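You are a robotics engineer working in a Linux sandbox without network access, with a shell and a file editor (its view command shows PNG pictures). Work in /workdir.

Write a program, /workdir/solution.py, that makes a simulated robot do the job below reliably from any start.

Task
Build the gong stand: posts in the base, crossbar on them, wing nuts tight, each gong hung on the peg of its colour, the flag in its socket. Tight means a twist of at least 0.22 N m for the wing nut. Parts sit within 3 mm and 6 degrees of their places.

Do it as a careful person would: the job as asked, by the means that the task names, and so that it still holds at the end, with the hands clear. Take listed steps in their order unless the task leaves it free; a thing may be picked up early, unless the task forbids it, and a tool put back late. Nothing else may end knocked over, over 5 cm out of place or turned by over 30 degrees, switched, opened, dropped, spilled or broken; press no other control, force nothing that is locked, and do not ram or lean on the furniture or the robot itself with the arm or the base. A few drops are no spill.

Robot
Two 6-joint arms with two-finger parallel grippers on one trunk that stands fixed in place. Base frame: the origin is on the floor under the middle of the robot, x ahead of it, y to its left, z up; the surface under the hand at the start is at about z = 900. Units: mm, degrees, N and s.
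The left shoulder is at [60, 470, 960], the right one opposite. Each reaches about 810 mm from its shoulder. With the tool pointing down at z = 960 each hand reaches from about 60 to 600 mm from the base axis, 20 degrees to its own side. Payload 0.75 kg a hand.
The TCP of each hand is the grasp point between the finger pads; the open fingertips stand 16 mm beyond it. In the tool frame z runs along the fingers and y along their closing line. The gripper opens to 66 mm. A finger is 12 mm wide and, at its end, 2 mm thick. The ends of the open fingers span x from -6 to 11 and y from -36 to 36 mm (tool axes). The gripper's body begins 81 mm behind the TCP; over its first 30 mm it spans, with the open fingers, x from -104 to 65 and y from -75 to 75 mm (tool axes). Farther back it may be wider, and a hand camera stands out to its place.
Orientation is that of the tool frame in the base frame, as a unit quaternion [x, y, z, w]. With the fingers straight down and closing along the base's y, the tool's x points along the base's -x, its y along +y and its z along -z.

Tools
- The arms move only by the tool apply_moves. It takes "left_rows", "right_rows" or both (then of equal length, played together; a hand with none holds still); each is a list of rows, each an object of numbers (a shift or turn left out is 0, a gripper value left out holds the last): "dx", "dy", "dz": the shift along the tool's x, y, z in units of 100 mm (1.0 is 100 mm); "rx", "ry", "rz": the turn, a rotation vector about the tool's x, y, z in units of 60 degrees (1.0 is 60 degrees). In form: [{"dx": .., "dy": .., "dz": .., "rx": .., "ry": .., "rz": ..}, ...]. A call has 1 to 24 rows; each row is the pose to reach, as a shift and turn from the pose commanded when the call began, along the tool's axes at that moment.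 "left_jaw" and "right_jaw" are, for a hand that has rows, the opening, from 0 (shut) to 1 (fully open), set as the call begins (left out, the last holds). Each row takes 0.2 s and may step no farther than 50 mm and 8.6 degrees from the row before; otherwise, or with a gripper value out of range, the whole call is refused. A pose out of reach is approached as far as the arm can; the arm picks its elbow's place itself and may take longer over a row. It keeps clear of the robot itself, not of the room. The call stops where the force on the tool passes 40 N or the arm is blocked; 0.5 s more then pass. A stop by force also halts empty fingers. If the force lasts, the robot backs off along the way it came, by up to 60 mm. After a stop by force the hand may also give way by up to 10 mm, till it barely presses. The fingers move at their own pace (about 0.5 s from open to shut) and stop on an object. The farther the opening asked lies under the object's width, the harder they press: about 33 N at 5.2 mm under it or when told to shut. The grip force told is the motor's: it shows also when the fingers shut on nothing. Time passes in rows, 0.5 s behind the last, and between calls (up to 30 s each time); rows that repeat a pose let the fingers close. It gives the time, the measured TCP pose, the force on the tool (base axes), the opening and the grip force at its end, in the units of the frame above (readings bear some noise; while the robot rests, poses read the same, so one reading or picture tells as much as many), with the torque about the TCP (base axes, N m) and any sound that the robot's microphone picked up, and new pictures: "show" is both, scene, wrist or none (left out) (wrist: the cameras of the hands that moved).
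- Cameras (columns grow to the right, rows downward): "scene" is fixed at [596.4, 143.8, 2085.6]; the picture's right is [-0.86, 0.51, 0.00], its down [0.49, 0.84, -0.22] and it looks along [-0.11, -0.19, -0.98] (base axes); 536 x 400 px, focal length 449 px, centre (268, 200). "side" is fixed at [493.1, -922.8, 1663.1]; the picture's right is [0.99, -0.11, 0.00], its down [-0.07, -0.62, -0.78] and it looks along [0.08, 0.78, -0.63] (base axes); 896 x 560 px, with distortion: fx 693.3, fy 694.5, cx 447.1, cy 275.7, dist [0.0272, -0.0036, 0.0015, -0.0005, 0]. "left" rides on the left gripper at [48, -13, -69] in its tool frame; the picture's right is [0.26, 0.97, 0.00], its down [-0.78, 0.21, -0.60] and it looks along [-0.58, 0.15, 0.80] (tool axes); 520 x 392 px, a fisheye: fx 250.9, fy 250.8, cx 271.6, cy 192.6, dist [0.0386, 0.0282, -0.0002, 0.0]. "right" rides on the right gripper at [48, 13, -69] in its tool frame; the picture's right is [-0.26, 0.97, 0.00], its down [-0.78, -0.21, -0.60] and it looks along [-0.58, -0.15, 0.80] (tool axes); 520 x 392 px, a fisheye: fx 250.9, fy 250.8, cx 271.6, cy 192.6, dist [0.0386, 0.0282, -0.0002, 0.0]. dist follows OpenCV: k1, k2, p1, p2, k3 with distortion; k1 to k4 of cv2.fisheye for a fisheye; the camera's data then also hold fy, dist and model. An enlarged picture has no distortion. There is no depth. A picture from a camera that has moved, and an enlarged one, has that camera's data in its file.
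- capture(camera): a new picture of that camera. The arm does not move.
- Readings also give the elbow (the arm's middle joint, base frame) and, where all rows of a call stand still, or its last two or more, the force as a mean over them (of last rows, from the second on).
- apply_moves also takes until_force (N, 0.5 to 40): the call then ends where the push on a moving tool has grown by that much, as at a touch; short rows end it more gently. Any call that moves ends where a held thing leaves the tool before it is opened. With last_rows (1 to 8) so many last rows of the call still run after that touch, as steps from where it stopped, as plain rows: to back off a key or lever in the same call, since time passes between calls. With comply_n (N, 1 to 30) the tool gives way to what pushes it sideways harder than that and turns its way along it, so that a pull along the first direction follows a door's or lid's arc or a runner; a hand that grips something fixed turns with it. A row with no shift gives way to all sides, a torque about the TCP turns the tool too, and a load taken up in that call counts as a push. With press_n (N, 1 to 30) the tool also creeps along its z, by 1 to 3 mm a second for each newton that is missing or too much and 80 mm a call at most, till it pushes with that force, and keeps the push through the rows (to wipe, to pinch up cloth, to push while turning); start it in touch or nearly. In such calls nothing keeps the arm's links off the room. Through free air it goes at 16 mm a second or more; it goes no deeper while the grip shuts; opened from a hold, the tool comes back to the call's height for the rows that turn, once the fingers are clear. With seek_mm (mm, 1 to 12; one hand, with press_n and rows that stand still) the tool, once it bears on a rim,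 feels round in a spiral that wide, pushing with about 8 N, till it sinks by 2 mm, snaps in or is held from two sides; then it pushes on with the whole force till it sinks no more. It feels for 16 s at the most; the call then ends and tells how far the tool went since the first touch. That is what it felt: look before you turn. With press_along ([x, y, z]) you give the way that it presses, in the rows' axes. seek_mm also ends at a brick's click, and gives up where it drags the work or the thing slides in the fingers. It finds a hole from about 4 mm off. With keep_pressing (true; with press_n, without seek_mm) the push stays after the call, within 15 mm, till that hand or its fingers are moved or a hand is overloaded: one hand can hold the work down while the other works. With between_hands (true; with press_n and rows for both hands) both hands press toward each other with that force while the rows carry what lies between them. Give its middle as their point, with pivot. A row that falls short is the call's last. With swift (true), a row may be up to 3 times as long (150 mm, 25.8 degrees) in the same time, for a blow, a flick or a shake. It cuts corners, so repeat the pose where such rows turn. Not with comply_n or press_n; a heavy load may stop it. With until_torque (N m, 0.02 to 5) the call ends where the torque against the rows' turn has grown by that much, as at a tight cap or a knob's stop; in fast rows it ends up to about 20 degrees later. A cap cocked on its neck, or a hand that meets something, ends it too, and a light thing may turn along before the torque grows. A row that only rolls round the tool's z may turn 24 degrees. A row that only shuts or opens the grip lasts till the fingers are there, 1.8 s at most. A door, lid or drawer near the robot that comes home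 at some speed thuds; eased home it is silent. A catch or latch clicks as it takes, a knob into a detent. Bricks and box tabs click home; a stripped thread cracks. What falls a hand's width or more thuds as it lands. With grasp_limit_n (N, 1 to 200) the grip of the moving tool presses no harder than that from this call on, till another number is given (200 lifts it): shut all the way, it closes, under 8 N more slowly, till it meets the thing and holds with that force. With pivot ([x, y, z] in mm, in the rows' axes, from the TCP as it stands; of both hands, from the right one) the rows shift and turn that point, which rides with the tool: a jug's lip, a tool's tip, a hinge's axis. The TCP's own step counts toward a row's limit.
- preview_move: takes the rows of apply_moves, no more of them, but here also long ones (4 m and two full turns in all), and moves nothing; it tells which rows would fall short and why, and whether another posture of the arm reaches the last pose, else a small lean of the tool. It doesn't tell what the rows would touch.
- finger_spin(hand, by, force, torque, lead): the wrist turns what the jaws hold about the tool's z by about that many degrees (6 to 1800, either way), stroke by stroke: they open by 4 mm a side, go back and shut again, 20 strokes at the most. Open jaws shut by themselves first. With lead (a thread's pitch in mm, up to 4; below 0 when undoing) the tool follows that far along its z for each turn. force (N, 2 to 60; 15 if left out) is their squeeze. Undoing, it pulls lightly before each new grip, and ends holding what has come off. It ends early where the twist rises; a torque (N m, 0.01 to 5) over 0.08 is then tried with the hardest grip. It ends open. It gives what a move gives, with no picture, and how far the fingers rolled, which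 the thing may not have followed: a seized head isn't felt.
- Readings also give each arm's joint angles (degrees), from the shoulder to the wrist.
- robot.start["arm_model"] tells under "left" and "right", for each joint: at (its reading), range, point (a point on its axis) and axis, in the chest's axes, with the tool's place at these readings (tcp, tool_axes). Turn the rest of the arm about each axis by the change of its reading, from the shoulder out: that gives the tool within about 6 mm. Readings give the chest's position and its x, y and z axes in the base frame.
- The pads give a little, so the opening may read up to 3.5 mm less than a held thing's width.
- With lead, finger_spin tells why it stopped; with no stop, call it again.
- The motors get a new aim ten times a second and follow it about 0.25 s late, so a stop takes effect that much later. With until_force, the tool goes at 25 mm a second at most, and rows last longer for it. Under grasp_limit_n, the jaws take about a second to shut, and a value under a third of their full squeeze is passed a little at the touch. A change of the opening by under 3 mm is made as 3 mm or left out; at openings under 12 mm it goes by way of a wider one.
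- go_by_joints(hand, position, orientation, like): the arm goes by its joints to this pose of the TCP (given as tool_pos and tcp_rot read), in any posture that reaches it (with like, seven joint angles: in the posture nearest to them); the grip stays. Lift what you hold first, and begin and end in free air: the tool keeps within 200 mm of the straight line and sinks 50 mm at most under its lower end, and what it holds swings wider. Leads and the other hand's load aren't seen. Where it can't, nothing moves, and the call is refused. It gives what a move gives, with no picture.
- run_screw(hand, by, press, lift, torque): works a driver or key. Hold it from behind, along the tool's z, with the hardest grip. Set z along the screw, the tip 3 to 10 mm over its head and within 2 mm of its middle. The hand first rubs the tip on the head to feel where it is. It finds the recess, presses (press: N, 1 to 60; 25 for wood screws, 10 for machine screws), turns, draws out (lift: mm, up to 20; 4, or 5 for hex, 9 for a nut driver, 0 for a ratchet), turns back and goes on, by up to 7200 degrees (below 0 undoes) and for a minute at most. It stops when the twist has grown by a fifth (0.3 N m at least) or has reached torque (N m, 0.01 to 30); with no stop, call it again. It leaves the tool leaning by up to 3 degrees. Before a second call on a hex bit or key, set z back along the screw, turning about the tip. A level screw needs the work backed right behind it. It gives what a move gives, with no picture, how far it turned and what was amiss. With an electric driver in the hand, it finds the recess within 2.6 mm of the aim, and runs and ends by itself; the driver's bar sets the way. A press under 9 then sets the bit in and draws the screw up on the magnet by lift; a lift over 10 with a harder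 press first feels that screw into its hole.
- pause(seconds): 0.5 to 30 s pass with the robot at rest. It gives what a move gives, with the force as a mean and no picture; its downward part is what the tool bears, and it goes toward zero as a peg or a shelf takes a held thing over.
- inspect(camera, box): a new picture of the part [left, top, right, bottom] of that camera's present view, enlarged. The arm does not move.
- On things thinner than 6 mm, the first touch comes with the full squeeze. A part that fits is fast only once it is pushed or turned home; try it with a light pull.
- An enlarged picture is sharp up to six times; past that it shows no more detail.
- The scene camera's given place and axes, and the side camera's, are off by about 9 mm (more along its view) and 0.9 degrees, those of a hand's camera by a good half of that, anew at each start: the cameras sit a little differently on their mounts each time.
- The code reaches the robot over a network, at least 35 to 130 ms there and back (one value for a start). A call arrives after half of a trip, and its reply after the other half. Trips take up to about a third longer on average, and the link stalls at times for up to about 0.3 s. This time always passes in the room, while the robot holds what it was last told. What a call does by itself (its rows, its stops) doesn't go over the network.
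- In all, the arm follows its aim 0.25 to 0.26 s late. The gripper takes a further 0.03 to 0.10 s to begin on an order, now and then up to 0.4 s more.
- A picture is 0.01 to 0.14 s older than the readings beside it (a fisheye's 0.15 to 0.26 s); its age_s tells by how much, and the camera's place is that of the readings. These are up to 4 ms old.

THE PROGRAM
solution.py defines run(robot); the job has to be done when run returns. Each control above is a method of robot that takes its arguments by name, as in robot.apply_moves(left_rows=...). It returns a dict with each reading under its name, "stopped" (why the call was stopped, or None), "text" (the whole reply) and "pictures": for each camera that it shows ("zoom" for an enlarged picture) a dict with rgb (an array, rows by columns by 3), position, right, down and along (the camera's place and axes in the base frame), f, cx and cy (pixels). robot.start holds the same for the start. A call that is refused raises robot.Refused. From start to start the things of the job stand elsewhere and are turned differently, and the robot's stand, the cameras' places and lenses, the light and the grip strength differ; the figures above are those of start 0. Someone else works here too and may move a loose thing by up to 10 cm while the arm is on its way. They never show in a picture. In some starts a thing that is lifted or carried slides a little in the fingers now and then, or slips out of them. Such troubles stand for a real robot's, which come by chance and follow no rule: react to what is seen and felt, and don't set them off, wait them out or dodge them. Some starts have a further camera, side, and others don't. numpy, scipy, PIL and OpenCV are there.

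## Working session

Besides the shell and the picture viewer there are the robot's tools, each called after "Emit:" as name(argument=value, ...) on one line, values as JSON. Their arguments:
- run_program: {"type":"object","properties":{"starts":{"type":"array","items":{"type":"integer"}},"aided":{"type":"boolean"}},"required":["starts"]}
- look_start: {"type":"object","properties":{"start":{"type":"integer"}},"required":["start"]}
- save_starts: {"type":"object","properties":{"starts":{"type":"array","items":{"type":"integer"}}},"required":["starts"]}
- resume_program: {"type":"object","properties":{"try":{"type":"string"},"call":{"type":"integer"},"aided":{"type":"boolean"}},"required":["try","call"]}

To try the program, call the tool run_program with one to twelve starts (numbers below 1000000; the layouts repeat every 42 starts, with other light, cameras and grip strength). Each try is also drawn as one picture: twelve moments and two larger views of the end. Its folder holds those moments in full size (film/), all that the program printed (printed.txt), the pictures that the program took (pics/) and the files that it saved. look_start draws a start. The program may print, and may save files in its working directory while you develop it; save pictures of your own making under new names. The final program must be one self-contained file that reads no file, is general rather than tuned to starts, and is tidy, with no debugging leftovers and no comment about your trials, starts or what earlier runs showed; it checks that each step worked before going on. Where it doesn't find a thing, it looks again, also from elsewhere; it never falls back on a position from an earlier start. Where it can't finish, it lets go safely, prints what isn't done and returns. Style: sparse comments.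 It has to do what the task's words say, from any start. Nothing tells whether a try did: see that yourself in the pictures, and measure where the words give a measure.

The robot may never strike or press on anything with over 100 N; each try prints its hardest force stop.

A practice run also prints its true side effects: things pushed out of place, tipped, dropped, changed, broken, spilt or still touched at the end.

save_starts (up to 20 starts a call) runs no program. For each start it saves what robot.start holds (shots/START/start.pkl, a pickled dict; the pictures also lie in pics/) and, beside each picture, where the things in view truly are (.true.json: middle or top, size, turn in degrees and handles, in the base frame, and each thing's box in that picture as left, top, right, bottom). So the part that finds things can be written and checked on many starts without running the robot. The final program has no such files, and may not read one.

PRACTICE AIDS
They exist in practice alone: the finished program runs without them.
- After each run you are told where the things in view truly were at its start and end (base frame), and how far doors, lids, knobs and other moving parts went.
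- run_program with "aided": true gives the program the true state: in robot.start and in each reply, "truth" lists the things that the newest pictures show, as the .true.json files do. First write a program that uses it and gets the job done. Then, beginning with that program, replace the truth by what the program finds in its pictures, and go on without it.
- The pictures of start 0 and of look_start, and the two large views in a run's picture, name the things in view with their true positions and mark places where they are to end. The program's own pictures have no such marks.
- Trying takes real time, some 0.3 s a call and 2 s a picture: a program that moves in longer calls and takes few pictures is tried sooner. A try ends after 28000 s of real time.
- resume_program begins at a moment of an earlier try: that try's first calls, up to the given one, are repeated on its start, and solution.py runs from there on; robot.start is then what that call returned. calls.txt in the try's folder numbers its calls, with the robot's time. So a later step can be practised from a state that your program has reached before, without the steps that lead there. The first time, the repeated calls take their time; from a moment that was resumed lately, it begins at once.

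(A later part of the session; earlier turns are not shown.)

```bash
cd /workdir; cat src/s00_geom.py src/s10_shape.py src/s15_parts.py
```

```text
"""Builds the gong stand with two soft arms, guided by edge models fitted to the pictures."""
import collections
import contextlib
import copy
import functools
import itertools
import operator

import cv2
import numpy as np
from scipy.optimize import linear_sum_assignment
from scipy.spatial import ConvexHull
from scipy.spatial.transform import Rotation

X, Y, Z = np.eye(3)
RNG = np.random.default_rng(0)
COST = operator.itemgetter(0)


class Trouble(Exception):
    pass


class NoWay(Trouble):
    pass


class Lost(Trouble):
    def __init__(self, thing):
        super().__init__("the %s is not where it was thought to be" % thing.name)
        self.thing = thing


class Slipped(Trouble):
    def __init__(self, arm):
        super().__init__("the %s slipped from the %s hand" % (arm.held.name, arm.name))
        self.arm = arm


# ---------------------------------------------------------------- geometry

def unit(v):
    v = np.asarray(v, float)
    return v / np.maximum(np.linalg.norm(v, axis=-1, keepdims=True), 1e-9)


def norm(v):
    return float(np.linalg.norm(v))


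def rot(axis, degrees=1.0):
    return cv2.Rodrigues(np.radians(degrees) * np.asarray(axis, float))[0]


def rotvec(R):
    return Rotation.from_matrix(R).as_rotvec(degrees=True)


def pose(p=(0, 0, 0), R=None):
    T = np.eye(4)
    T[:3, 3] = p
    if R is not None:
        T[:3, :3] = R
    return T


def flat_pose(x, y, z, yaw):
    return pose((x, y, z), rot(Z, yaw))


def inv(T):
    return pose(-T[:3, :3].T @ T[:3, 3], T[:3, :3].T)


def at(T, points):
    return np.asarray(points, float) @ T[:3, :3].T + T[:3, 3]


def shifted(T, shift):
    return pose(T[:3, 3] + shift, T[:3, :3])


def backed(W, distance):
    return W @ pose((0, 0, -distance))


def twist(d, pivot):
    """The rigid move that shifts the pivot by d[:3] and turns about it by d[3:] degrees."""
    R = rot(d[3:])
    return pose(pivot + d[:3] - R @ pivot, R)


def untwist(T, pivot):
    return np.r_[at(T, pivot) - pivot, rotvec(T[:3, :3])]


def between(A, B, share):
    return twist(share * untwist(B @ inv(A), A[:3, 3]), A[:3, 3]) @ A


def yaw_of(v):
    return float(np.degrees(np.arctan2(v[1], v[0])))


def angle(a, b):
    return float(np.degrees(np.arccos(np.clip(unit(a) @ unit(b), -1, 1))))


def frame(z, y):
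    z = unit(z)
    x = unit(np.cross(y, z))
    return np.c_[x, np.cross(z, x), z]


def skew(v):
    return np.array([[0, -v[2], v[1]], [v[2], 0, -v[0]], [-v[1], v[0], 0]])


def box_points(*sides):
    return np.array(list(itertools.product(*sides)), float)


def half_spaces(points):
    return np.unique(ConvexHull(points).equations.round(4), axis=0)


# ---------------------------------------------------------------- shapes

class Shape:
    """Edge samples (point, tangent, two face normals, length, shade), round flanks and convex solids.

    Shade -1 marks the outline of a dark part, +1 the rim of a dark hole.
    """

    def __init__(self):
        self.edges, self.flanks, self.hulls, self.solids, self.bounds = np.zeros((0, 14)), [], [], [], []

    def edge(self, a, b, n1, n2, shade=0, trim=0.0):
        length = norm(b - a) - 2 * trim
        count = max(2, round(length / (2 if length < 40 else 4)))
        way = unit(b - a)
        rows = [np.r_[a + way * (trim + (i + .5) * length / count), way, n1, n2, length / count, shade]
                for i in range(count)]
        self.edges = np.vstack([self.edges, rows])

    def solid(self, points):
        self.hulls.append(np.array(points, float))
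        self.solids.append(half_spaces(points))
        centre = np.mean(points, 0)
        self.bounds.append((centre, np.linalg.norm(points - centre, axis=1).max()))

    def prism(self, outline, z0, z1, T=np.eye(4), shade=0, trim=.5, skip=(), sharp=True, solid=True):
        R, n = T[:3, :3], len(outline)
        low, top = (at(T, [(x, y, z) for x, y in outline]) for z in (z0, z1))
        out = [unit(np.cross(low[(i + 1) % n] - low[i], R @ Z)) for i in range(n)]
        for i in range(n):
            if i in skip:
                continue
            self.edge(top[i], top[(i + 1) % n], out[i], R @ Z, shade, trim)
            self.edge(low[i], low[(i + 1) % n], out[i], -R @ Z, shade, trim)
            if sharp and (i - 1) % n not in skip and out[i] @ out[i - 1] < .8:
                self.edge(low[i], top[i], out[i], out[i - 1], shade)
        if solid:
            self.solid(np.r_[low, top])

    def block(self, sx, sy, z0, z1, x=0.0, **how):
        outline = [(x - sx / 2, -sy / 2), (x + sx / 2, -sy / 2), (x + sx / 2, sy / 2), (x - sx / 2, sy / 2)]
        self.prism(outline, z0, z1, **how)

    def square_hole(self, side, centre):
        for k in range(4):
            out, way = rot(Z, 90 * k) @ X, rot(Z, 90 * k) @ Y
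            self.edge(centre + (out - way) * side / 2, centre + (out + way) * side / 2, Z, Z, 1, .5)

    def ring(self, radius, z, T, slopes, shade=0):
        """A circle round T's z axis; slopes are the two faces' normals as (radial, axial)."""
        count = int(np.clip(radius * 4, 12, 28))
        for k in range(count):
            R = T[:3, :3] @ rot(Z, 360 * k / count)
            n1, n2 = (R @ unit((r, 0, a)) for r, a in slopes)
            row = np.r_[T[:3, 3] + R @ (radius, 0, z), R @ Y, n1, n2, 2 * np.pi * radius / count, shade]
            self.edges = np.vstack([self.edges, row])

    def round_hole(self, radius, z, T=np.eye(4), facing=1, shade=1):
        self.ring(radius, z, T, [(0, facing)] * 2, shade)

    def lathe(self, profile, T=np.eye(4), foot=True, top=True):
        slopes = [(0, -1)] + [(b[1] - a[1], a[0] - b[0]) for a, b in zip(profile, profile[1:])] + [(0, 1)]
        for i, (r, z) in enumerate(profile):
            if (i or foot) and (i < len(profile) - 1 or top):
                self.ring(r, z, T, slopes[i:i + 2])
        for a, b in zip(profile, profile[1:]):
            if b[1] - a[1] > 1.5:
                self.flanks.append((T, a, b))
        turn = np.arange(10) * np.pi / 5
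        self.solid(at(T, [(r * np.cos(t), r * np.sin(t), z) for r, z in profile for t in turn]))

    def seen_from(self, eye):
        """Rows of point, tangent, length and the sign of the step in brightness to the tangent's side."""
        e = self.edges
        look = unit(eye - e[:, :3])
        f1, f2 = (e[:, 6:9] * look).sum(1), (e[:, 9:12] * look).sum(1)
        side = np.sign((np.cross(e[:, 3:6], look) * (e[:, 6:9] + e[:, 9:12])).sum(1))
        sign = np.where(e[:, 13] > 0, 1, np.where((e[:, 13] < 0) & (f1 * f2 < 0), side, 0))
        rows = [np.c_[e[:, :6], e[:, 12], sign][np.maximum(f1, f2) > .1]]
        for T, (r0, z0), (r1, z1) in self.flanks:
            local = at(inv(T), eye)
            lean = (r0 + (r1 - r0) * (local[2] - z0) / (z1 - z0)) / max(norm(local[:2]), 1e-6)
            if abs(lean) < .95:
                count = max(2, round((z1 - z0) / 2))
                for way in (-1, 1):
                    t = np.arctan2(local[1], local[0]) + way * np.arccos(lean)
                    a, b = at(T, [(r * np.cos(t), r * np.sin(t), z) for r, z in ((r0, z0), (r1, z1))])
                    points = a + (np.arange(count)[:, None] + .5) / count * (b - a)
                    rows.append(np.c_[points, np.tile(np.r_[unit(b - a), norm(b - a) / count, 0], (count, 1))])
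        return np.vstack(rows)

    def hides(self, eye, points, grow=-.35):
        hidden = np.zeros(len(points), bool)
        if not len(points):
            return hidden
        middle = points.mean(0)
        way, far = unit(middle - eye), norm(middle - eye)
        wide = np.linalg.norm(points - middle, axis=1).max()
        for planes, (centre, radius) in zip(self.solids, self.bounds):
            along = np.clip((centre - eye) @ way, 0, far)
            if norm(eye + along * way - centre) > radius + wide + 1:
                continue
            start = planes[:, :3] @ eye + planes[:, 3] - grow
            rate = (points - eye) @ planes[:, :3].T
            cut = -start / np.where(np.abs(rate) < 1e-9, 1e-9, rate)
            enter = np.where(rate < 0, cut, 0).max(1)
            hidden |= enter < np.minimum(np.where(rate >= 0, cut, 1).min(1), 1)
        return hidden


# ---------------------------------------------------------------- the parts

COLOURS = ("white", "yellow", "orange", "red", "green", "blue")
TINTS = np.array([(.95, .95, 1), (.9, .75, .2), (.95, .45, .15), (.75, .18, .2), (.25, .6, .35), (.2, .35, .8)])
GONG_WIDTH = dict(zip(COLOURS, (42, 38, 34, 30, 27, 24)))
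PEGS = (-102, -55, -12, 28, 66, 103)
GONG_SLOTS = [pose((x, y, 5)) for x in (-58, 0, 58) for y in (-38, 38)]
SPAN = 135
SHOULDER = 112
UPRIGHT = pose(R=rot(X, 90))


def base_shape():
    s = Shape()
    s.block(299.4, 79.6, 0, 7.4, shade=-1, trim=4, sharp=False)
    for x in (-SPAN, SPAN):
        s.block(27.4, 27.4, 7.4, 33.8, x, trim=2)
        s.square_hole(16.7, np.array([x, 0, 34]))
    return s


def bar_shape():
    s = Shape()
    s.block(299.6, 17.8, 0, 13.7, shade=-1, trim=2)
    for x in (-SPAN, SPAN):
        s.round_hole(3.6, 14, pose((x, 0, 0)))
        s.round_hole(3.6, 0, pose((x, 0, 0)), -1)
    s.lathe([(7.9, 14), (7.9, 27.3)])
    s.round_hole(4.4, 27.3)
    for x in PEGS:
        T = pose((x, -9, 7), rot(X, 90))
        s.lathe([(6.5, 0), (6.5, 11)], T)
        s.lathe([(2.5, 11), (2.5, 20.5)], T, foot=False, top=False)
        s.lathe([(4, 21), (1.5, 26)], T)
    return s


def post_shape():
    s = Shape()
    s.block(16, 16, 2, 112)
    s.lathe([(3, 112), (3, 137), (2, 138)])
    return s


def gong_shape(colour):
    s, w = Shape(), GONG_WIDTH[colour] / 2
    top = 2 * w + 33
    s.prism([(-w, 0), (w, 0), (w, 2 * w), (9.9, 2 * w), (9.9, top), (-9.9, top), (-9.9, 2 * w), (-w, 2 * w)],
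            -2, 2, UPRIGHT, trim=1.5, sharp=False, solid=False)
    s.solid(box_points((-w, w), (-2, 2), (0, 2 * w)))
    s.solid(box_points((-10, 10), (-2, 2), (0, top)))
    for face in (-1, 1):
        s.round_hole(5.75, 2 * face, pose((0, 0, top - 17), rot(X, 90)), face, 0)
    return s


def nut_shape():
    s = Shape()
    s.lathe([(8.5, .2), (8.5, 11.8)])
    s.round_hole(3.3, 11.4)
    s.round_hole(3.3, .6, facing=-1)
    for turn in (0, 180):
        s.prism([(8, 2.9), (15.8, 8.1), (17.8, 20.6), (12.5, 22.7), (8, 12.5)], -1.95, 1.95,
                pose(R=rot(Z, turn)) @ UPRIGHT, trim=1, skip=(4,), sharp=False)
    return s


def flag_shape():
    s = Shape()
    s.lathe([(2.5, 0), (4, 2), (4, 14)], top=False)
    s.lathe([(6, 14), (6, 40.2), (2, 44)], top=False)
    s.lathe([(2, 44), (2, 75)], foot=False)
    s.prism([(2, 50), (36.2, 62), (2, 74.4)], -.75, .75, UPRIGHT, skip=(2,), sharp=False)
    return s


def holder_shape(sx, sy, sz):
    s = Shape()
    s.block(sx, sy, 0, sz, trim=6, sharp=False)
    return s


def finger_shape(side):
    s, flip = Shape(), np.array([1, side, 1])
    s.edge(flip * (9.4, 0, 16), flip * (-.3, 0, 16), -side * Y, Z, -1, .7)
    s.edge(flip * (-.3, 0, 16), flip * (-22.9, 6.1, -48), -side * Y, -X, -1, 1)
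    s.edge(flip * (9.4, 2.6, 16), flip * (17.8, 19.85, -25), flip * (1, -.5, 0), flip * (0, 1, .5), -1, 1)
    s.solid(flip * [(9.4, 0, 16), (-.3, 0, 16), (9.4, 2.6, 16), (-.3, 2.6, 16), (21, 26, -40), (21, 5, -40),
                    (-27, 7, -60), (-27, 33, -60)])
    s.solid(flip * [(21, 5, -37), (21, 28, -37), (31, 5, -43), (31, 30, -43), (35, 6, -58), (35, 33, -58),
                    (-27, 7, -60), (-27, 33, -60), (-27, 7, -81), (-27, 33, -81), (35, 7, -81), (35, 33, -81)])
    return s


FINGERS = {side: finger_shape(side) for side in (-1, 1)}


def fingers_at(T, width):
    return [(shape, T @ pose((0, side * width / 2, 0))) for side, shape in FINGERS.items()]
```

```bash
cd /workdir; cat src/s20_view.py src/s25_space.py src/s30_chain.py src/s35_world.py
```

```text
# ---------------------------------------------------------------- pictures and fitting

class View:
    """A picture and the pose of its camera."""

    def __init__(self, picture, T=None):
        self.rgb = np.ascontiguousarray(picture["rgb"], np.uint8)
        self.height, self.width = self.rgb.shape[:2]
        self.focal = np.array([picture["f"], picture.get("fy", picture["f"])])
        self.centre = np.array([picture["cx"], picture["cy"]]) - .5
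        self.dist = picture["dist"] if picture.get("model") == "fisheye" else None
        axes = np.c_[picture["right"], picture["down"], picture["along"]]
        self.told = pose(picture["position"], Rotation.from_matrix(axes).as_matrix())
        self.T = self.told if T is None else T
        self.image = cv2.GaussianBlur(self.rgb.astype(np.float32), (0, 0), .7)
        self.maps = {}

    def shrunk(self, k):
        if k == 1:
            return self
        small = copy.copy(self)
        small.width, small.height, small.maps = self.width // k, self.height // k, {}
        small.focal, small.centre = self.focal / k, (self.centre + .5) / k - .5
        whole = self.rgb[:small.height * k, :small.width * k].astype(np.float32)
        small.image = cv2.GaussianBlur(cv2.resize(whole, (small.width, small.height), interpolation=cv2.INTER_AREA),
                                       (0, 0), .6)
        return small

    def scale(self, point):
        """Pixels to the millimetre there."""
        p = at(inv(self.T), point)
        return self.focal[0] / max(p[2] if self.dist is None else norm(p), 20)

    def pixels(self, points):
        p = at(inv(self.T), points)
        if self.dist is None:
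            return p[..., :2] / np.maximum(p[..., 2:], 1e-3) * self.focal + self.centre
        r = np.maximum(np.linalg.norm(p[..., :2], axis=-1, keepdims=True), 1e-9)
        t = np.arctan2(r, p[..., 2:])
        bent = t * (1 + sum(k * t ** (2 * i + 2) for i, k in enumerate(self.dist)))
        return p[..., :2] / r * bent * self.focal + self.centre

    def inside(self, uv, margin=3):
        ok = (uv >= margin).all(-1) & (uv < (self.width - 1 - margin, self.height - 1 - margin)).all(-1)
        return ok if self.dist is None else ok & (np.linalg.norm((uv - self.centre) / self.focal, axis=-1) < 1.08)

    def sample(self, uv, image=None):
        grid = uv.reshape(len(uv), -1, 2).astype(np.float32)
        image = self.image if image is None else image
        out = cv2.remap(image, grid[..., 0], grid[..., 1], cv2.INTER_LINEAR, borderMode=cv2.BORDER_REPLICATE)
        return out.reshape(*uv.shape[:-1], -1)

    def edge_maps(self, slack):
        """Edge strength by direction (16 signed, then 8 unsigned), spread over slack pixels."""
        if 0 not in self.maps:
            gx, gy = (cv2.Sobel(self.image, cv2.CV_32F, *d, scale=1 / 8) for d in ((1, 0), (0, 1)))
            level = cv2.blur(self.image.mean(2), (5, 5)) + 40
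            whole = np.sqrt((gx ** 2 + gy ** 2).mean(2)) + 1e-3
            power = (whole / level) ** 2
            power = power / (power + .03 ** 2)
            maps = self.maps[0] = np.zeros((24, self.height, self.width), np.uint8)
            for k in range(8):
                along = cv2.addWeighted(gx, np.cos(k * np.pi / 8), gy, np.sin(k * np.pi / 8), 0)
                maps[16 + k] = 255 * power * ((along ** 2).mean(2) / whole ** 2) ** 4
                maps[k] = maps[16 + k] * (along.mean(2) > 0)
                maps[8 + k] = maps[16 + k] - maps[k]
        if slack not in self.maps:
            disc = cv2.getStructuringElement(cv2.MORPH_ELLIPSE, (slack // 2 * 2 + 1,) * 2)
            self.maps[slack] = np.array([cv2.GaussianBlur(cv2.dilate(m, disc), (0, 0), slack * .6)
                                         for m in self.maps[0]])
        return self.maps[slack]


class Outline:
    """The visible edge samples of placed shapes in a view, and how they shift with a twist about the pivot."""

    def __init__(self, view, placed, others, pivot):
        eye, rows = view.T[:3, 3], []
        for shape, T in placed:
            r = shape.seen_from(at(inv(T), eye))
            rows.append(np.c_[at(T, r[:, :3]), r[:, 3:6] @ T[:3, :3].T, r[:, 6:]])
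        self.keep = np.zeros(sum(map(len, rows)), bool)
        rows = np.vstack(rows)
        index = np.flatnonzero(view.inside(view.pixels(rows[:, :3])) & ((rows[:, :3] - eye) @ view.T[:3, 2] > 10))
        for shapes, grow in ((placed, -.35), (others, .3)):
            for shape, T in shapes:
                index = index[~shape.hides(at(inv(T), eye), at(inv(T), rows[index, :3]), grow)]
        self.keep[index] = True
        rows = rows[index]
        self.view, self.points, self.sign = view, rows[:, :3], rows[:, 7]
        self.uv = view.pixels(self.points)
        slide = np.stack([view.pixels(self.points + .05 * a) - self.uv for a in (X, Y, Z)], -1) / .05
        tangent = np.einsum("nij,nj->ni", slide, rows[:, 3:6])
        self.normal = unit(tangent)[:, ::-1] * (-1, 1)
        self.weight = np.minimum(np.linalg.norm(tangent, axis=1) * rows[:, 6] / 4, 1)
        arm = np.radians(self.points - pivot)
        self.jac = np.concatenate([slide, np.cross(arm[:, None], slide)], 2)

    def scores(self, twists, slack):
        maps = self.view.edge_maps(slack)
        pick = np.arange(0, len(self.uv), len(self.uv) // 350 + 1)
        towards = self.normal[pick] * np.where(self.sign[pick] < 0, -1, 1)[:, None]
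        way = np.round(np.arctan2(towards[:, 1], towards[:, 0]) * 8 / np.pi).astype(int) % 16
        way = np.where(self.sign[pick] == 0, 16 + way % 8, way)
        u, v = ((self.uv[pick, k] + .5).astype(np.float32) + (twists @ self.jac[pick, k].T).astype(np.float32)
                for k in (0, 1))
        u, v = np.clip(u, 0, self.view.width - 1).astype(int), np.clip(v, 0, self.view.height - 1).astype(int)
        return maps[way, v, u] @ self.weight[pick] / self.weight[pick].sum() / 255

    def match(self, reach):
        """Per sample, the offset along its normal to the most likely edge, and that edge's strength."""
        steps = np.arange(-np.ceil(reach) - 2, np.ceil(reach) + 2.1, .5)
        line = self.uv[:, None] + steps[None, :, None] * self.normal[:, None]
        side = self.normal[:, None, ::-1] * (1, -1)
        lanes = np.array([self.view.sample(line + k * side) for k in (-1, 0, 1)])
        values, askew = lanes.mean(0), ((lanes[2] - lanes[0])[:, 2:-2] ** 2).mean(2)
        rise = values[:, 2:] - values[:, :-2]
        power = np.sqrt((rise ** 2).mean(2))
        contrast = (power / (values[:, 1:-1].mean(2) + 40))[:, 1:-1]
        right = (rise.mean(2) * self.sign[:, None] >= 0)[:, 1:-1]
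        before, here, after = power[:, :-2], power[:, 1:-1], power[:, 2:]
        offset = steps[2:-2] + .25 * (before - after) / np.minimum(before - 2 * here + after, -1e-6)
        peak = (here >= before) & (here > after) & right
        strength = np.where(peak, contrast ** 2 / (contrast ** 2 + .025 ** 2) / (1 + (askew / (here ** 2 + .1)) ** 2), 0)
        offset = np.where(peak, offset, 0)
        best = (strength * (contrast + .1) * np.exp(-.5 * (offset / (.6 * reach)) ** 2)).argmax(1)
        rows = np.arange(len(best))
        return offset[rows, best], strength[rows, best]


class Fit:
    """Moves placed shapes as one body, within a prior spread, till their edges lie on those in the view."""

    def __init__(self, view, placed, cov, pivot, others=()):
        self.placed, self.others, self.pivot = placed, others, pivot
        self.root = np.linalg.cholesky(cov + 1e-6 * np.eye(6))
        self.prior = np.linalg.inv(self.root @ self.root.T)
        self.d, self.quality, self.support, self.info = np.zeros(6), 0.0, 0.0, np.zeros((6, 6))
        line = self.outline(view, self.d)
        if len(line.uv) < 8:
            return
        doubt = np.sqrt(((line.jac @ self.root) ** 2).sum((1, 2)).mean())
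        shrink = int(np.clip(min(doubt / 7, np.ptp(line.uv, axis=0).max() / 45), 1, 4))
        small = view.shrunk(shrink)
        starts = [self.d] + (self.search(small) if doubt > 1.5 else [])
        best = max((self.refine(small, d) for d in starts), key=lambda result: result[0])
        if shrink > 1:
            best = self.refine(view, best[1])
        _, self.d, self.quality, self.support, self.info = best

    def outline(self, view, d):
        move = twist(d, self.pivot)
        return Outline(view, [(shape, move @ T) for shape, T in self.placed], self.others, self.pivot + d[:3])

    def search(self, view):
        line = self.outline(view, np.zeros(6))
        if len(line.uv) < 8:
            return []
        shift = line.jac @ self.root
        gains, axes = np.linalg.eigh(np.einsum("nij,nik->jk", shift, shift) / len(shift))
        gains = np.sqrt(np.maximum(gains, 1e-9))
        slack = next((s for s in (1, 2, 4) if np.prod(np.maximum(3 * gains / s, 1)) < 3000), 8)
        trials = np.r_[np.zeros((1, 6)), RNG.normal(size=(4000, 6))]
        while True:
            scores = line.scores(trials @ self.root.T, slack) - .004 * (trials ** 2).sum(1)
            order, best = np.argsort(-scores), []
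            while len(order) and len(best) < (12 if slack > 1 else 3):
                best.append(trials[order[0]])
                order = order[np.linalg.norm((trials[order] - best[-1]) @ axes * gains, axis=1) > 1.5 * slack]
            if slack == 1:
                return [self.root @ b for b in best]
            jitter = RNG.normal(size=(len(best), 200, 6)) * np.minimum(.7 * slack / gains, .7)
            trials = np.r_[best, (np.array(best)[:, None] + jitter @ axes.T).reshape(-1, 6)]
            slack //= 2

    def refine(self, view, d):
        for reach in (4, 3, 2.5, 2):
            line = self.outline(view, d)
            if len(line.uv) < 8:
                return -1.0, d, 0.0, 0.0, np.zeros((6, 6))
            offset, strength = line.match(reach)
            jac, step = np.einsum("ni,nij->nj", line.normal, line.jac), np.zeros(6)
            for _ in range(4):
                trust = line.weight * strength / (1 + ((offset - jac @ step) / (.4 * reach)) ** 2) ** 2
                info = (jac.T * trust) @ jac
                step = np.linalg.solve(info + self.prior, (jac.T * trust) @ offset - self.prior @ d)
            d = untwist(twist(step, self.pivot + d[:3]) @ twist(d, self.pivot), self.pivot)
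        slack = max(.9, .25 * view.scale(self.pivot))
        support = float((line.weight * strength) @ np.exp(-.5 * ((offset - jac @ step) / slack) ** 2))
        quality = support / line.weight.sum()
        return quality - .004 * d @ self.prior @ d, d, quality, support, info

    def measurement(self, view):
        """Rows and values of unit noise; edges err together, so only a few count as independent."""
        gain = min(10 / max(self.support, 1), .5) / (.3 + .2 * view.scale(self.pivot)) ** 2
        sizes, axes = np.linalg.eigh(self.info)
        sizes, axes = sizes[sizes > 1e-6], axes[:, sizes > 1e-6]
        return (axes * np.sqrt(gain * sizes)).T, axes.T @ (self.info + self.prior) @ self.d * np.sqrt(gain / sizes)
# ---------------------------------------------------------------- clearance

def box(x, y, z, T=np.eye(4)):
    low, high = np.array([x, y, z], float).T
    return T @ pose((low + high) / 2), (high - low) / 2


def skin(boxes, step):
    """Points on the faces of boxes."""
    points = []
    for T, half in boxes:
        grid = box_points(*(np.linspace(-h, h, int(np.ceil(2 * h / step)) + 1) for h in half))
        points.append(at(T, grid[(np.abs(grid) > half - 1e-6).any(1)]))
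    return np.vstack(points)


def box_distance(local, half):
    out = np.abs(local) - half
    return np.sqrt((np.maximum(out, 0) ** 2).sum(-1)) + np.minimum(out.max(-1), 0)


def placed_boxes(boxes, T):
    return [(T @ B, half) for B, half in boxes]


class Cloud:
    """Surface points, each with the room that it asks for, in bunches that speed up the test against boxes."""

    FAR = 15.0

    def __init__(self, points, radius):
        bunches, todo = [], [np.c_[points, np.broadcast_to(radius, len(points))]]
        while todo:
            p = todo.pop()
            if len(p) <= 24:
                bunches.append(np.resize(p, (24, 4)))
            else:
                todo += np.array_split(p[p[:, np.ptp(p[:, :3], axis=0).argmax()].argsort()], 2)
        self.bunches = np.array(bunches)
        self.centres = self.bunches[..., :3].mean(1)
        self.bounds = (np.linalg.norm(self.bunches[..., :3] - self.centres[:, None], axis=2)
                       + self.bunches[..., 3]).max(1)

    def gaps(self, poses, boxes):
        """The least gap to the boxes at each pose, up to FAR."""
        poses = np.reshape(poses, (-1, 4, 4))
        gaps = np.full(len(poses), self.FAR)
        if not boxes or not len(poses):
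            return gaps
        halves = np.array([half for _, half in boxes])
        local = np.linalg.inv(np.array([T for T, _ in boxes])) @ poses[:, None]
        middle = self.centres.mean(0)
        whole = (np.linalg.norm(self.centres - middle, axis=1) + self.bounds).max()
        m, b = np.nonzero(box_distance(local[..., :3, :3] @ middle + local[..., :3, 3], halves) < whole + self.FAR)
        R, t = local[m, b, :3, :3].swapaxes(1, 2), local[m, b, None, :3, 3]
        k, g = np.nonzero(box_distance(self.centres @ R + t, halves[b, None]) < self.bounds + self.FAR)
        near = box_distance(self.bunches[g, :, :3] @ R[k] + t[k], halves[b[k], None]) - self.bunches[g, :, 3]
        np.minimum.at(gaps, m[k], near.min(1))
        return gaps


HAND = [box((-30, 32), (-76, 76), (-100, -80)), box((-26, 26), (-28, 28), (-225, -100)),
        box((-23, 23), (-22, 22), (-14, 14), pose((-81, 0, -111), rot(Y, 25))),
        box((-62, -26), (-16, 16), (-140, -108)), box((32, 68), (-26, 26), (-94, -60))]
FOREARM = [box((-35, 35), (-35, 35), (-40, 310))]
FOREARM_CLOUD = Cloud(np.outer(np.arange(-20, 311, 22), Z), 48)
# Rows of z, least and most x, inner and outer y of a finger
FINGER = np.array([(16, -.3, 9.4, 0, 2.6), (-25, -14.8, 17.8, 3.8, 20), (-43, -21, 31, 5, 30),
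                   (-60, -27, 35, 6, 33), (-80, -27, 35, 7, 33)])
FINGER_LEVELS = np.array([16, 12.5, 9, 5, 1, -4, -10, -17, -25, -34, -43, -52, -61, -70, -80])


def finger_section(z):
    return [np.interp(-z, -FINGER[:, 0], FINGER[:, k]) for k in range(1, 5)]


def hand_boxes(width):
    boxes = list(HAND)
    for front, back in zip(FINGER_LEVELS[::2], FINGER_LEVELS[2::2]):
        x0, x1, _, outer = finger_section(.3 * front + .7 * back)
        y = width / 2 + np.array([finger_section(front)[2], outer])
        boxes += [box((x0, x1), y, (back, front)), box((x0, x1), -y[::-1], (back, front))]
    return boxes


@functools.lru_cache(None)
def hand_cloud(width):
    points = [skin(HAND, 13)]
    for z in FINGER_LEVELS:
        x0, x1, inner, outer = finger_section(z)
        for side in (-1, 1):
            points.append(box_points(np.linspace(x0, x1, 4 if z > -20 else 6),
                                     side * (width / 2 + np.linspace(inner, outer, 2 if z > 0 else 3)), [z]))
    points = np.vstack(points)
    return Cloud(points, np.interp(points[:, 2], (-80, -25, 12, 16), (5, 2, 0, -.8)))
# ---------------------------------------------------------------- arm kinematics

def turns(axis, degrees):
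    c, s = np.cos(np.radians(degrees)), np.sin(np.radians(degrees))
    i, j = (axis + 1) % 3, (axis + 2) % 3
    R = np.zeros(np.shape(degrees) + (3, 3))
    R[..., axis, axis], R[..., i, i], R[..., j, j], R[..., j, i], R[..., i, j] = 1, c, c, s, -s
    return R


def tool_reading(reply, name):
    return pose(reply[name + "_tool_pos"], Rotation.from_quat(reply[name + "_tcp_rot"]).as_matrix())


class Chain:
    """Waist, shoulder, elbow and a spherical wrist, seen from the shoulder; all angles zero is straight up."""

    USED = [0, 1, 3, 4, 5, 6]

    def __init__(self, model):
        point, axis, read = (np.array(model[key], float)[self.USED] for key in ("point", "axis", "at"))
        self.shoulder = point[1]
        self.upper, self.fore, self.hand = (norm(b - a) for a, b in
                                            ((point[1], point[2]), (point[2], point[4]), (point[4], model["tcp"])))
        tool = pose(model["tcp"] - self.shoulder, Rotation.from_matrix(np.transpose(model["tool_axes"])).as_matrix())
        q = min(self.solve(tool)[0], key=lambda q: abs(abs(q[3]) - abs(read[3])))
        self.sign = np.sign((self.axes(q)[0] * axis).sum(1))
        self.zero = q - self.sign * read
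        self.low, self.high = np.sort(np.array(model["range"])[self.USED].T * self.sign + self.zero, 0)

    def links(self, q):
        """The elbow, the wrist, the forearm's axes and the tool's pose."""
        q = np.moveaxis(np.asarray(q, float), -1, 0)
        waist = turns(2, q[0])
        forearm = waist @ turns(1, q[1] + q[2])
        elbow = (waist @ turns(1, q[1]))[..., 2] * self.upper
        wrist = elbow + forearm[..., 2] * self.fore
        T = np.zeros(q.shape[1:] + (4, 4))
        T[..., :3, :3] = forearm @ turns(2, q[3]) @ turns(1, q[4]) @ turns(2, q[5])
        T[..., :3, 3], T[..., 3, 3] = wrist + T[..., :3, 2] * self.hand, 1
        return elbow, wrist, forearm, T

    def tool(self, q):
        return self.links(q)[3]

    def axes(self, q):
        elbow, wrist, forearm, T = self.links(q)
        return (np.array([Z, forearm[:, 1], forearm[:, 1], forearm[:, 2], forearm @ turns(2, q[3])[:, 1], T[:3, 2]]),
                np.array([0 * Z, 0 * Z, elbow, wrist, wrist, wrist]))

    def jacobian(self, q):
        """The tool's twist in its own axes for a degree of each joint."""
        (axes, points), T = self.axes(q), self.tool(q)
        return np.r_[T[:3, :3].T @ np.radians(np.cross(axes, T[:3, 3] - points)).T, T[:3, :3].T @ axes.T]

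    def solve(self, T):
        """Both wrist postures for each pose, and how many millimetres of reach are to spare."""
        wrist = T[..., :3, 3] - self.hand * T[..., :3, 2]
        far, a, b = np.linalg.norm(wrist, axis=-1), self.upper, self.fore
        bend = np.arccos(np.clip((far ** 2 - a * a - b * b) / (2 * a * b), -1, 1))
        lean = np.arccos(wrist[..., 2] / far) - np.arctan2(b * np.sin(bend), a + b * np.cos(bend))
        arm = np.degrees([np.arctan2(wrist[..., 1], wrist[..., 0]), lean, bend])
        M = np.swapaxes(turns(2, arm[0]) @ turns(1, arm[1] + arm[2]), -1, -2) @ T[..., :3, :3]
        both = [[*arm, *np.degrees([np.arctan2(s * M[..., 1, 2], s * M[..., 0, 2]),
                                    s * np.arccos(np.clip(M[..., 2, 2], -1, 1)),
                                    np.arctan2(s * M[..., 2, 1], -s * M[..., 2, 0])])] for s in (1, -1)]
        return np.moveaxis(np.array(both), (0, 1), (-2, -1)), a + b - far

    def nearest(self, T, like):
        both = like + (self.solve(T)[0] - like + 180) % 360 - 180
        return both[np.abs(both - like).sum(1).argmin()]
# ---------------------------------------------------------------- what is known of the world

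def carry(T, pivot):
    """Turns a twist in T's own axes into one in the world's axes about the pivot."""
    R = T[:3, :3]
    return np.block([[R, np.radians(skew(T[:3, 3] - pivot) @ R)], [0 * R, R]])


class Beliefs:
    """A Kalman filter over the errors of all frames: cameras, arms and things."""

    def __init__(self):
        self.frames, self.cov = [], np.zeros((0, 0))

    def saved(self):
        return self.cov.copy(), [dict(vars(frame_)) for frame_ in self.frames]

    def restore(self, saved):
        self.cov = saved[0].copy()
        for frame_, state in zip(self.frames, saved[1]):
            vars(frame_).update(state)

    def effect(self, a, b, pivot):
        return a.effect(pivot) - (b.effect(pivot) if b else 0)

    def spread(self, a, b, pivot):
        H = self.effect(a, b, pivot)
        return H @ self.cov @ H.T

    def doubt(self, a, b, pivot, ignore=0 * Z):
        """The largest spread of a point of a against b, and its way; one way may be left out."""
        across = np.eye(3) - np.outer(ignore, ignore)
        sizes, axes = np.linalg.eigh(across @ self.spread(a, b, pivot)[:3, :3] @ across)
        return float(np.sqrt(sizes[-1])), axes[:, -1]

    def learn(self, a, b, pivot, rows, values, noise, gate=np.inf):
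        """Takes in that rows times a's twist against b equals the values, unless that is too much of a surprise."""
        H = rows @ self.effect(a, b, pivot)
        link = self.cov @ H.T
        weigh = np.linalg.inv(H @ link + noise)
        if values @ weigh @ values > gate:
            return False
        self.cov = self.cov - link @ weigh @ link.T
        self.cov = (self.cov + self.cov.T) / 2
        errors = link @ weigh @ values
        for frame_ in self.frames:
            frame_.nudge(errors[frame_.slot])
        return True

    def tell(self, a, b, W, sigmas):
        """Takes in that a lies at W against b, to within sigmas along and about W's axes."""
        rows = np.linalg.inv(carry(W, W[:3, 3]))
        self.learn(a, b, W[:3, 3], rows, rows @ untwist(W @ inv(a.W), W[:3, 3]), np.diag(np.square(sigmas)))


class Frame:
    def __init__(self, beliefs, T, sigmas, parent=None):
        self.beliefs, self.T, self.parent = beliefs, T, parent
        self.slot = slice(len(beliefs.cov), len(beliefs.cov) + 6)
        beliefs.cov = np.pad(beliefs.cov, (0, 6))
        beliefs.cov[self.slot, self.slot] = np.diag(np.square(sigmas))
        beliefs.frames.append(self)

    @property
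    def W(self):
        return self.parent.W @ self.T if self.parent else self.T

    def own_effect(self, pivot):
        return carry(self.W, pivot)

    def effect(self, pivot):
        H = self.parent.effect(pivot) if self.parent else np.zeros((6, len(self.beliefs.cov)))
        H[:, self.slot] += self.own_effect(pivot)
        return H

    def nudge(self, d):
        self.T = self.T @ twist(d, 0 * Z)

    def fade(self, keep):
        self.beliefs.cov[self.slot] *= keep
        self.beliefs.cov[:, self.slot] *= keep

    def loosen(self, sigmas, about=None):
        """Adds doubt along and about the axes of a world pose, or the frame's own."""
        about = self.W if about is None else about
        A = np.linalg.solve(carry(self.W, about[:3, 3]), carry(about, about[:3, 3]))
        self.beliefs.cov[self.slot, self.slot] += (A * np.square(sigmas)) @ A.T

    def attach(self, parent):
        W, A = self.W, np.eye(len(self.beliefs.cov))
        A[self.slot] = np.linalg.solve(carry(W, W[:3, 3]), self.beliefs.effect(self, parent, W[:3, 3]))
        self.beliefs.cov = A @ self.beliefs.cov @ A.T
        self.parent, self.T = parent, inv(parent.W) @ W if parent else W

    def put(self, W, sigmas, parent=None, about=None):
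        self.parent, self.T = parent, inv(parent.W) @ W if parent else W
        self.fade(0)
        self.loosen(sigmas, about)

    def rides_on(self, other):
        return self is other or (self.parent is not None and self.parent.rides_on(other))


class Marker:
    """A pose that is fixed on a frame."""

    def __init__(self, on, T):
        self.W, self.effect = on.W @ T, on.effect


class Joints(Frame):
    """The pose that the joint readings give, with the errors of their zeros."""

    def __init__(self, beliefs, chain, parent):
        super().__init__(beliefs, np.eye(4), (1, 1, 1, 2.5, 2.5, 2.5), parent)
        self.chain, self.read, self.offset = chain, np.zeros(6), np.zeros(6)

    def own_effect(self, pivot):
        return carry(self.W, pivot) @ self.chain.jacobian(self.read + self.offset)

    def nudge(self, d):
        self.offset = self.offset + d
        self.T = self.chain.tool(self.read + self.offset)
```

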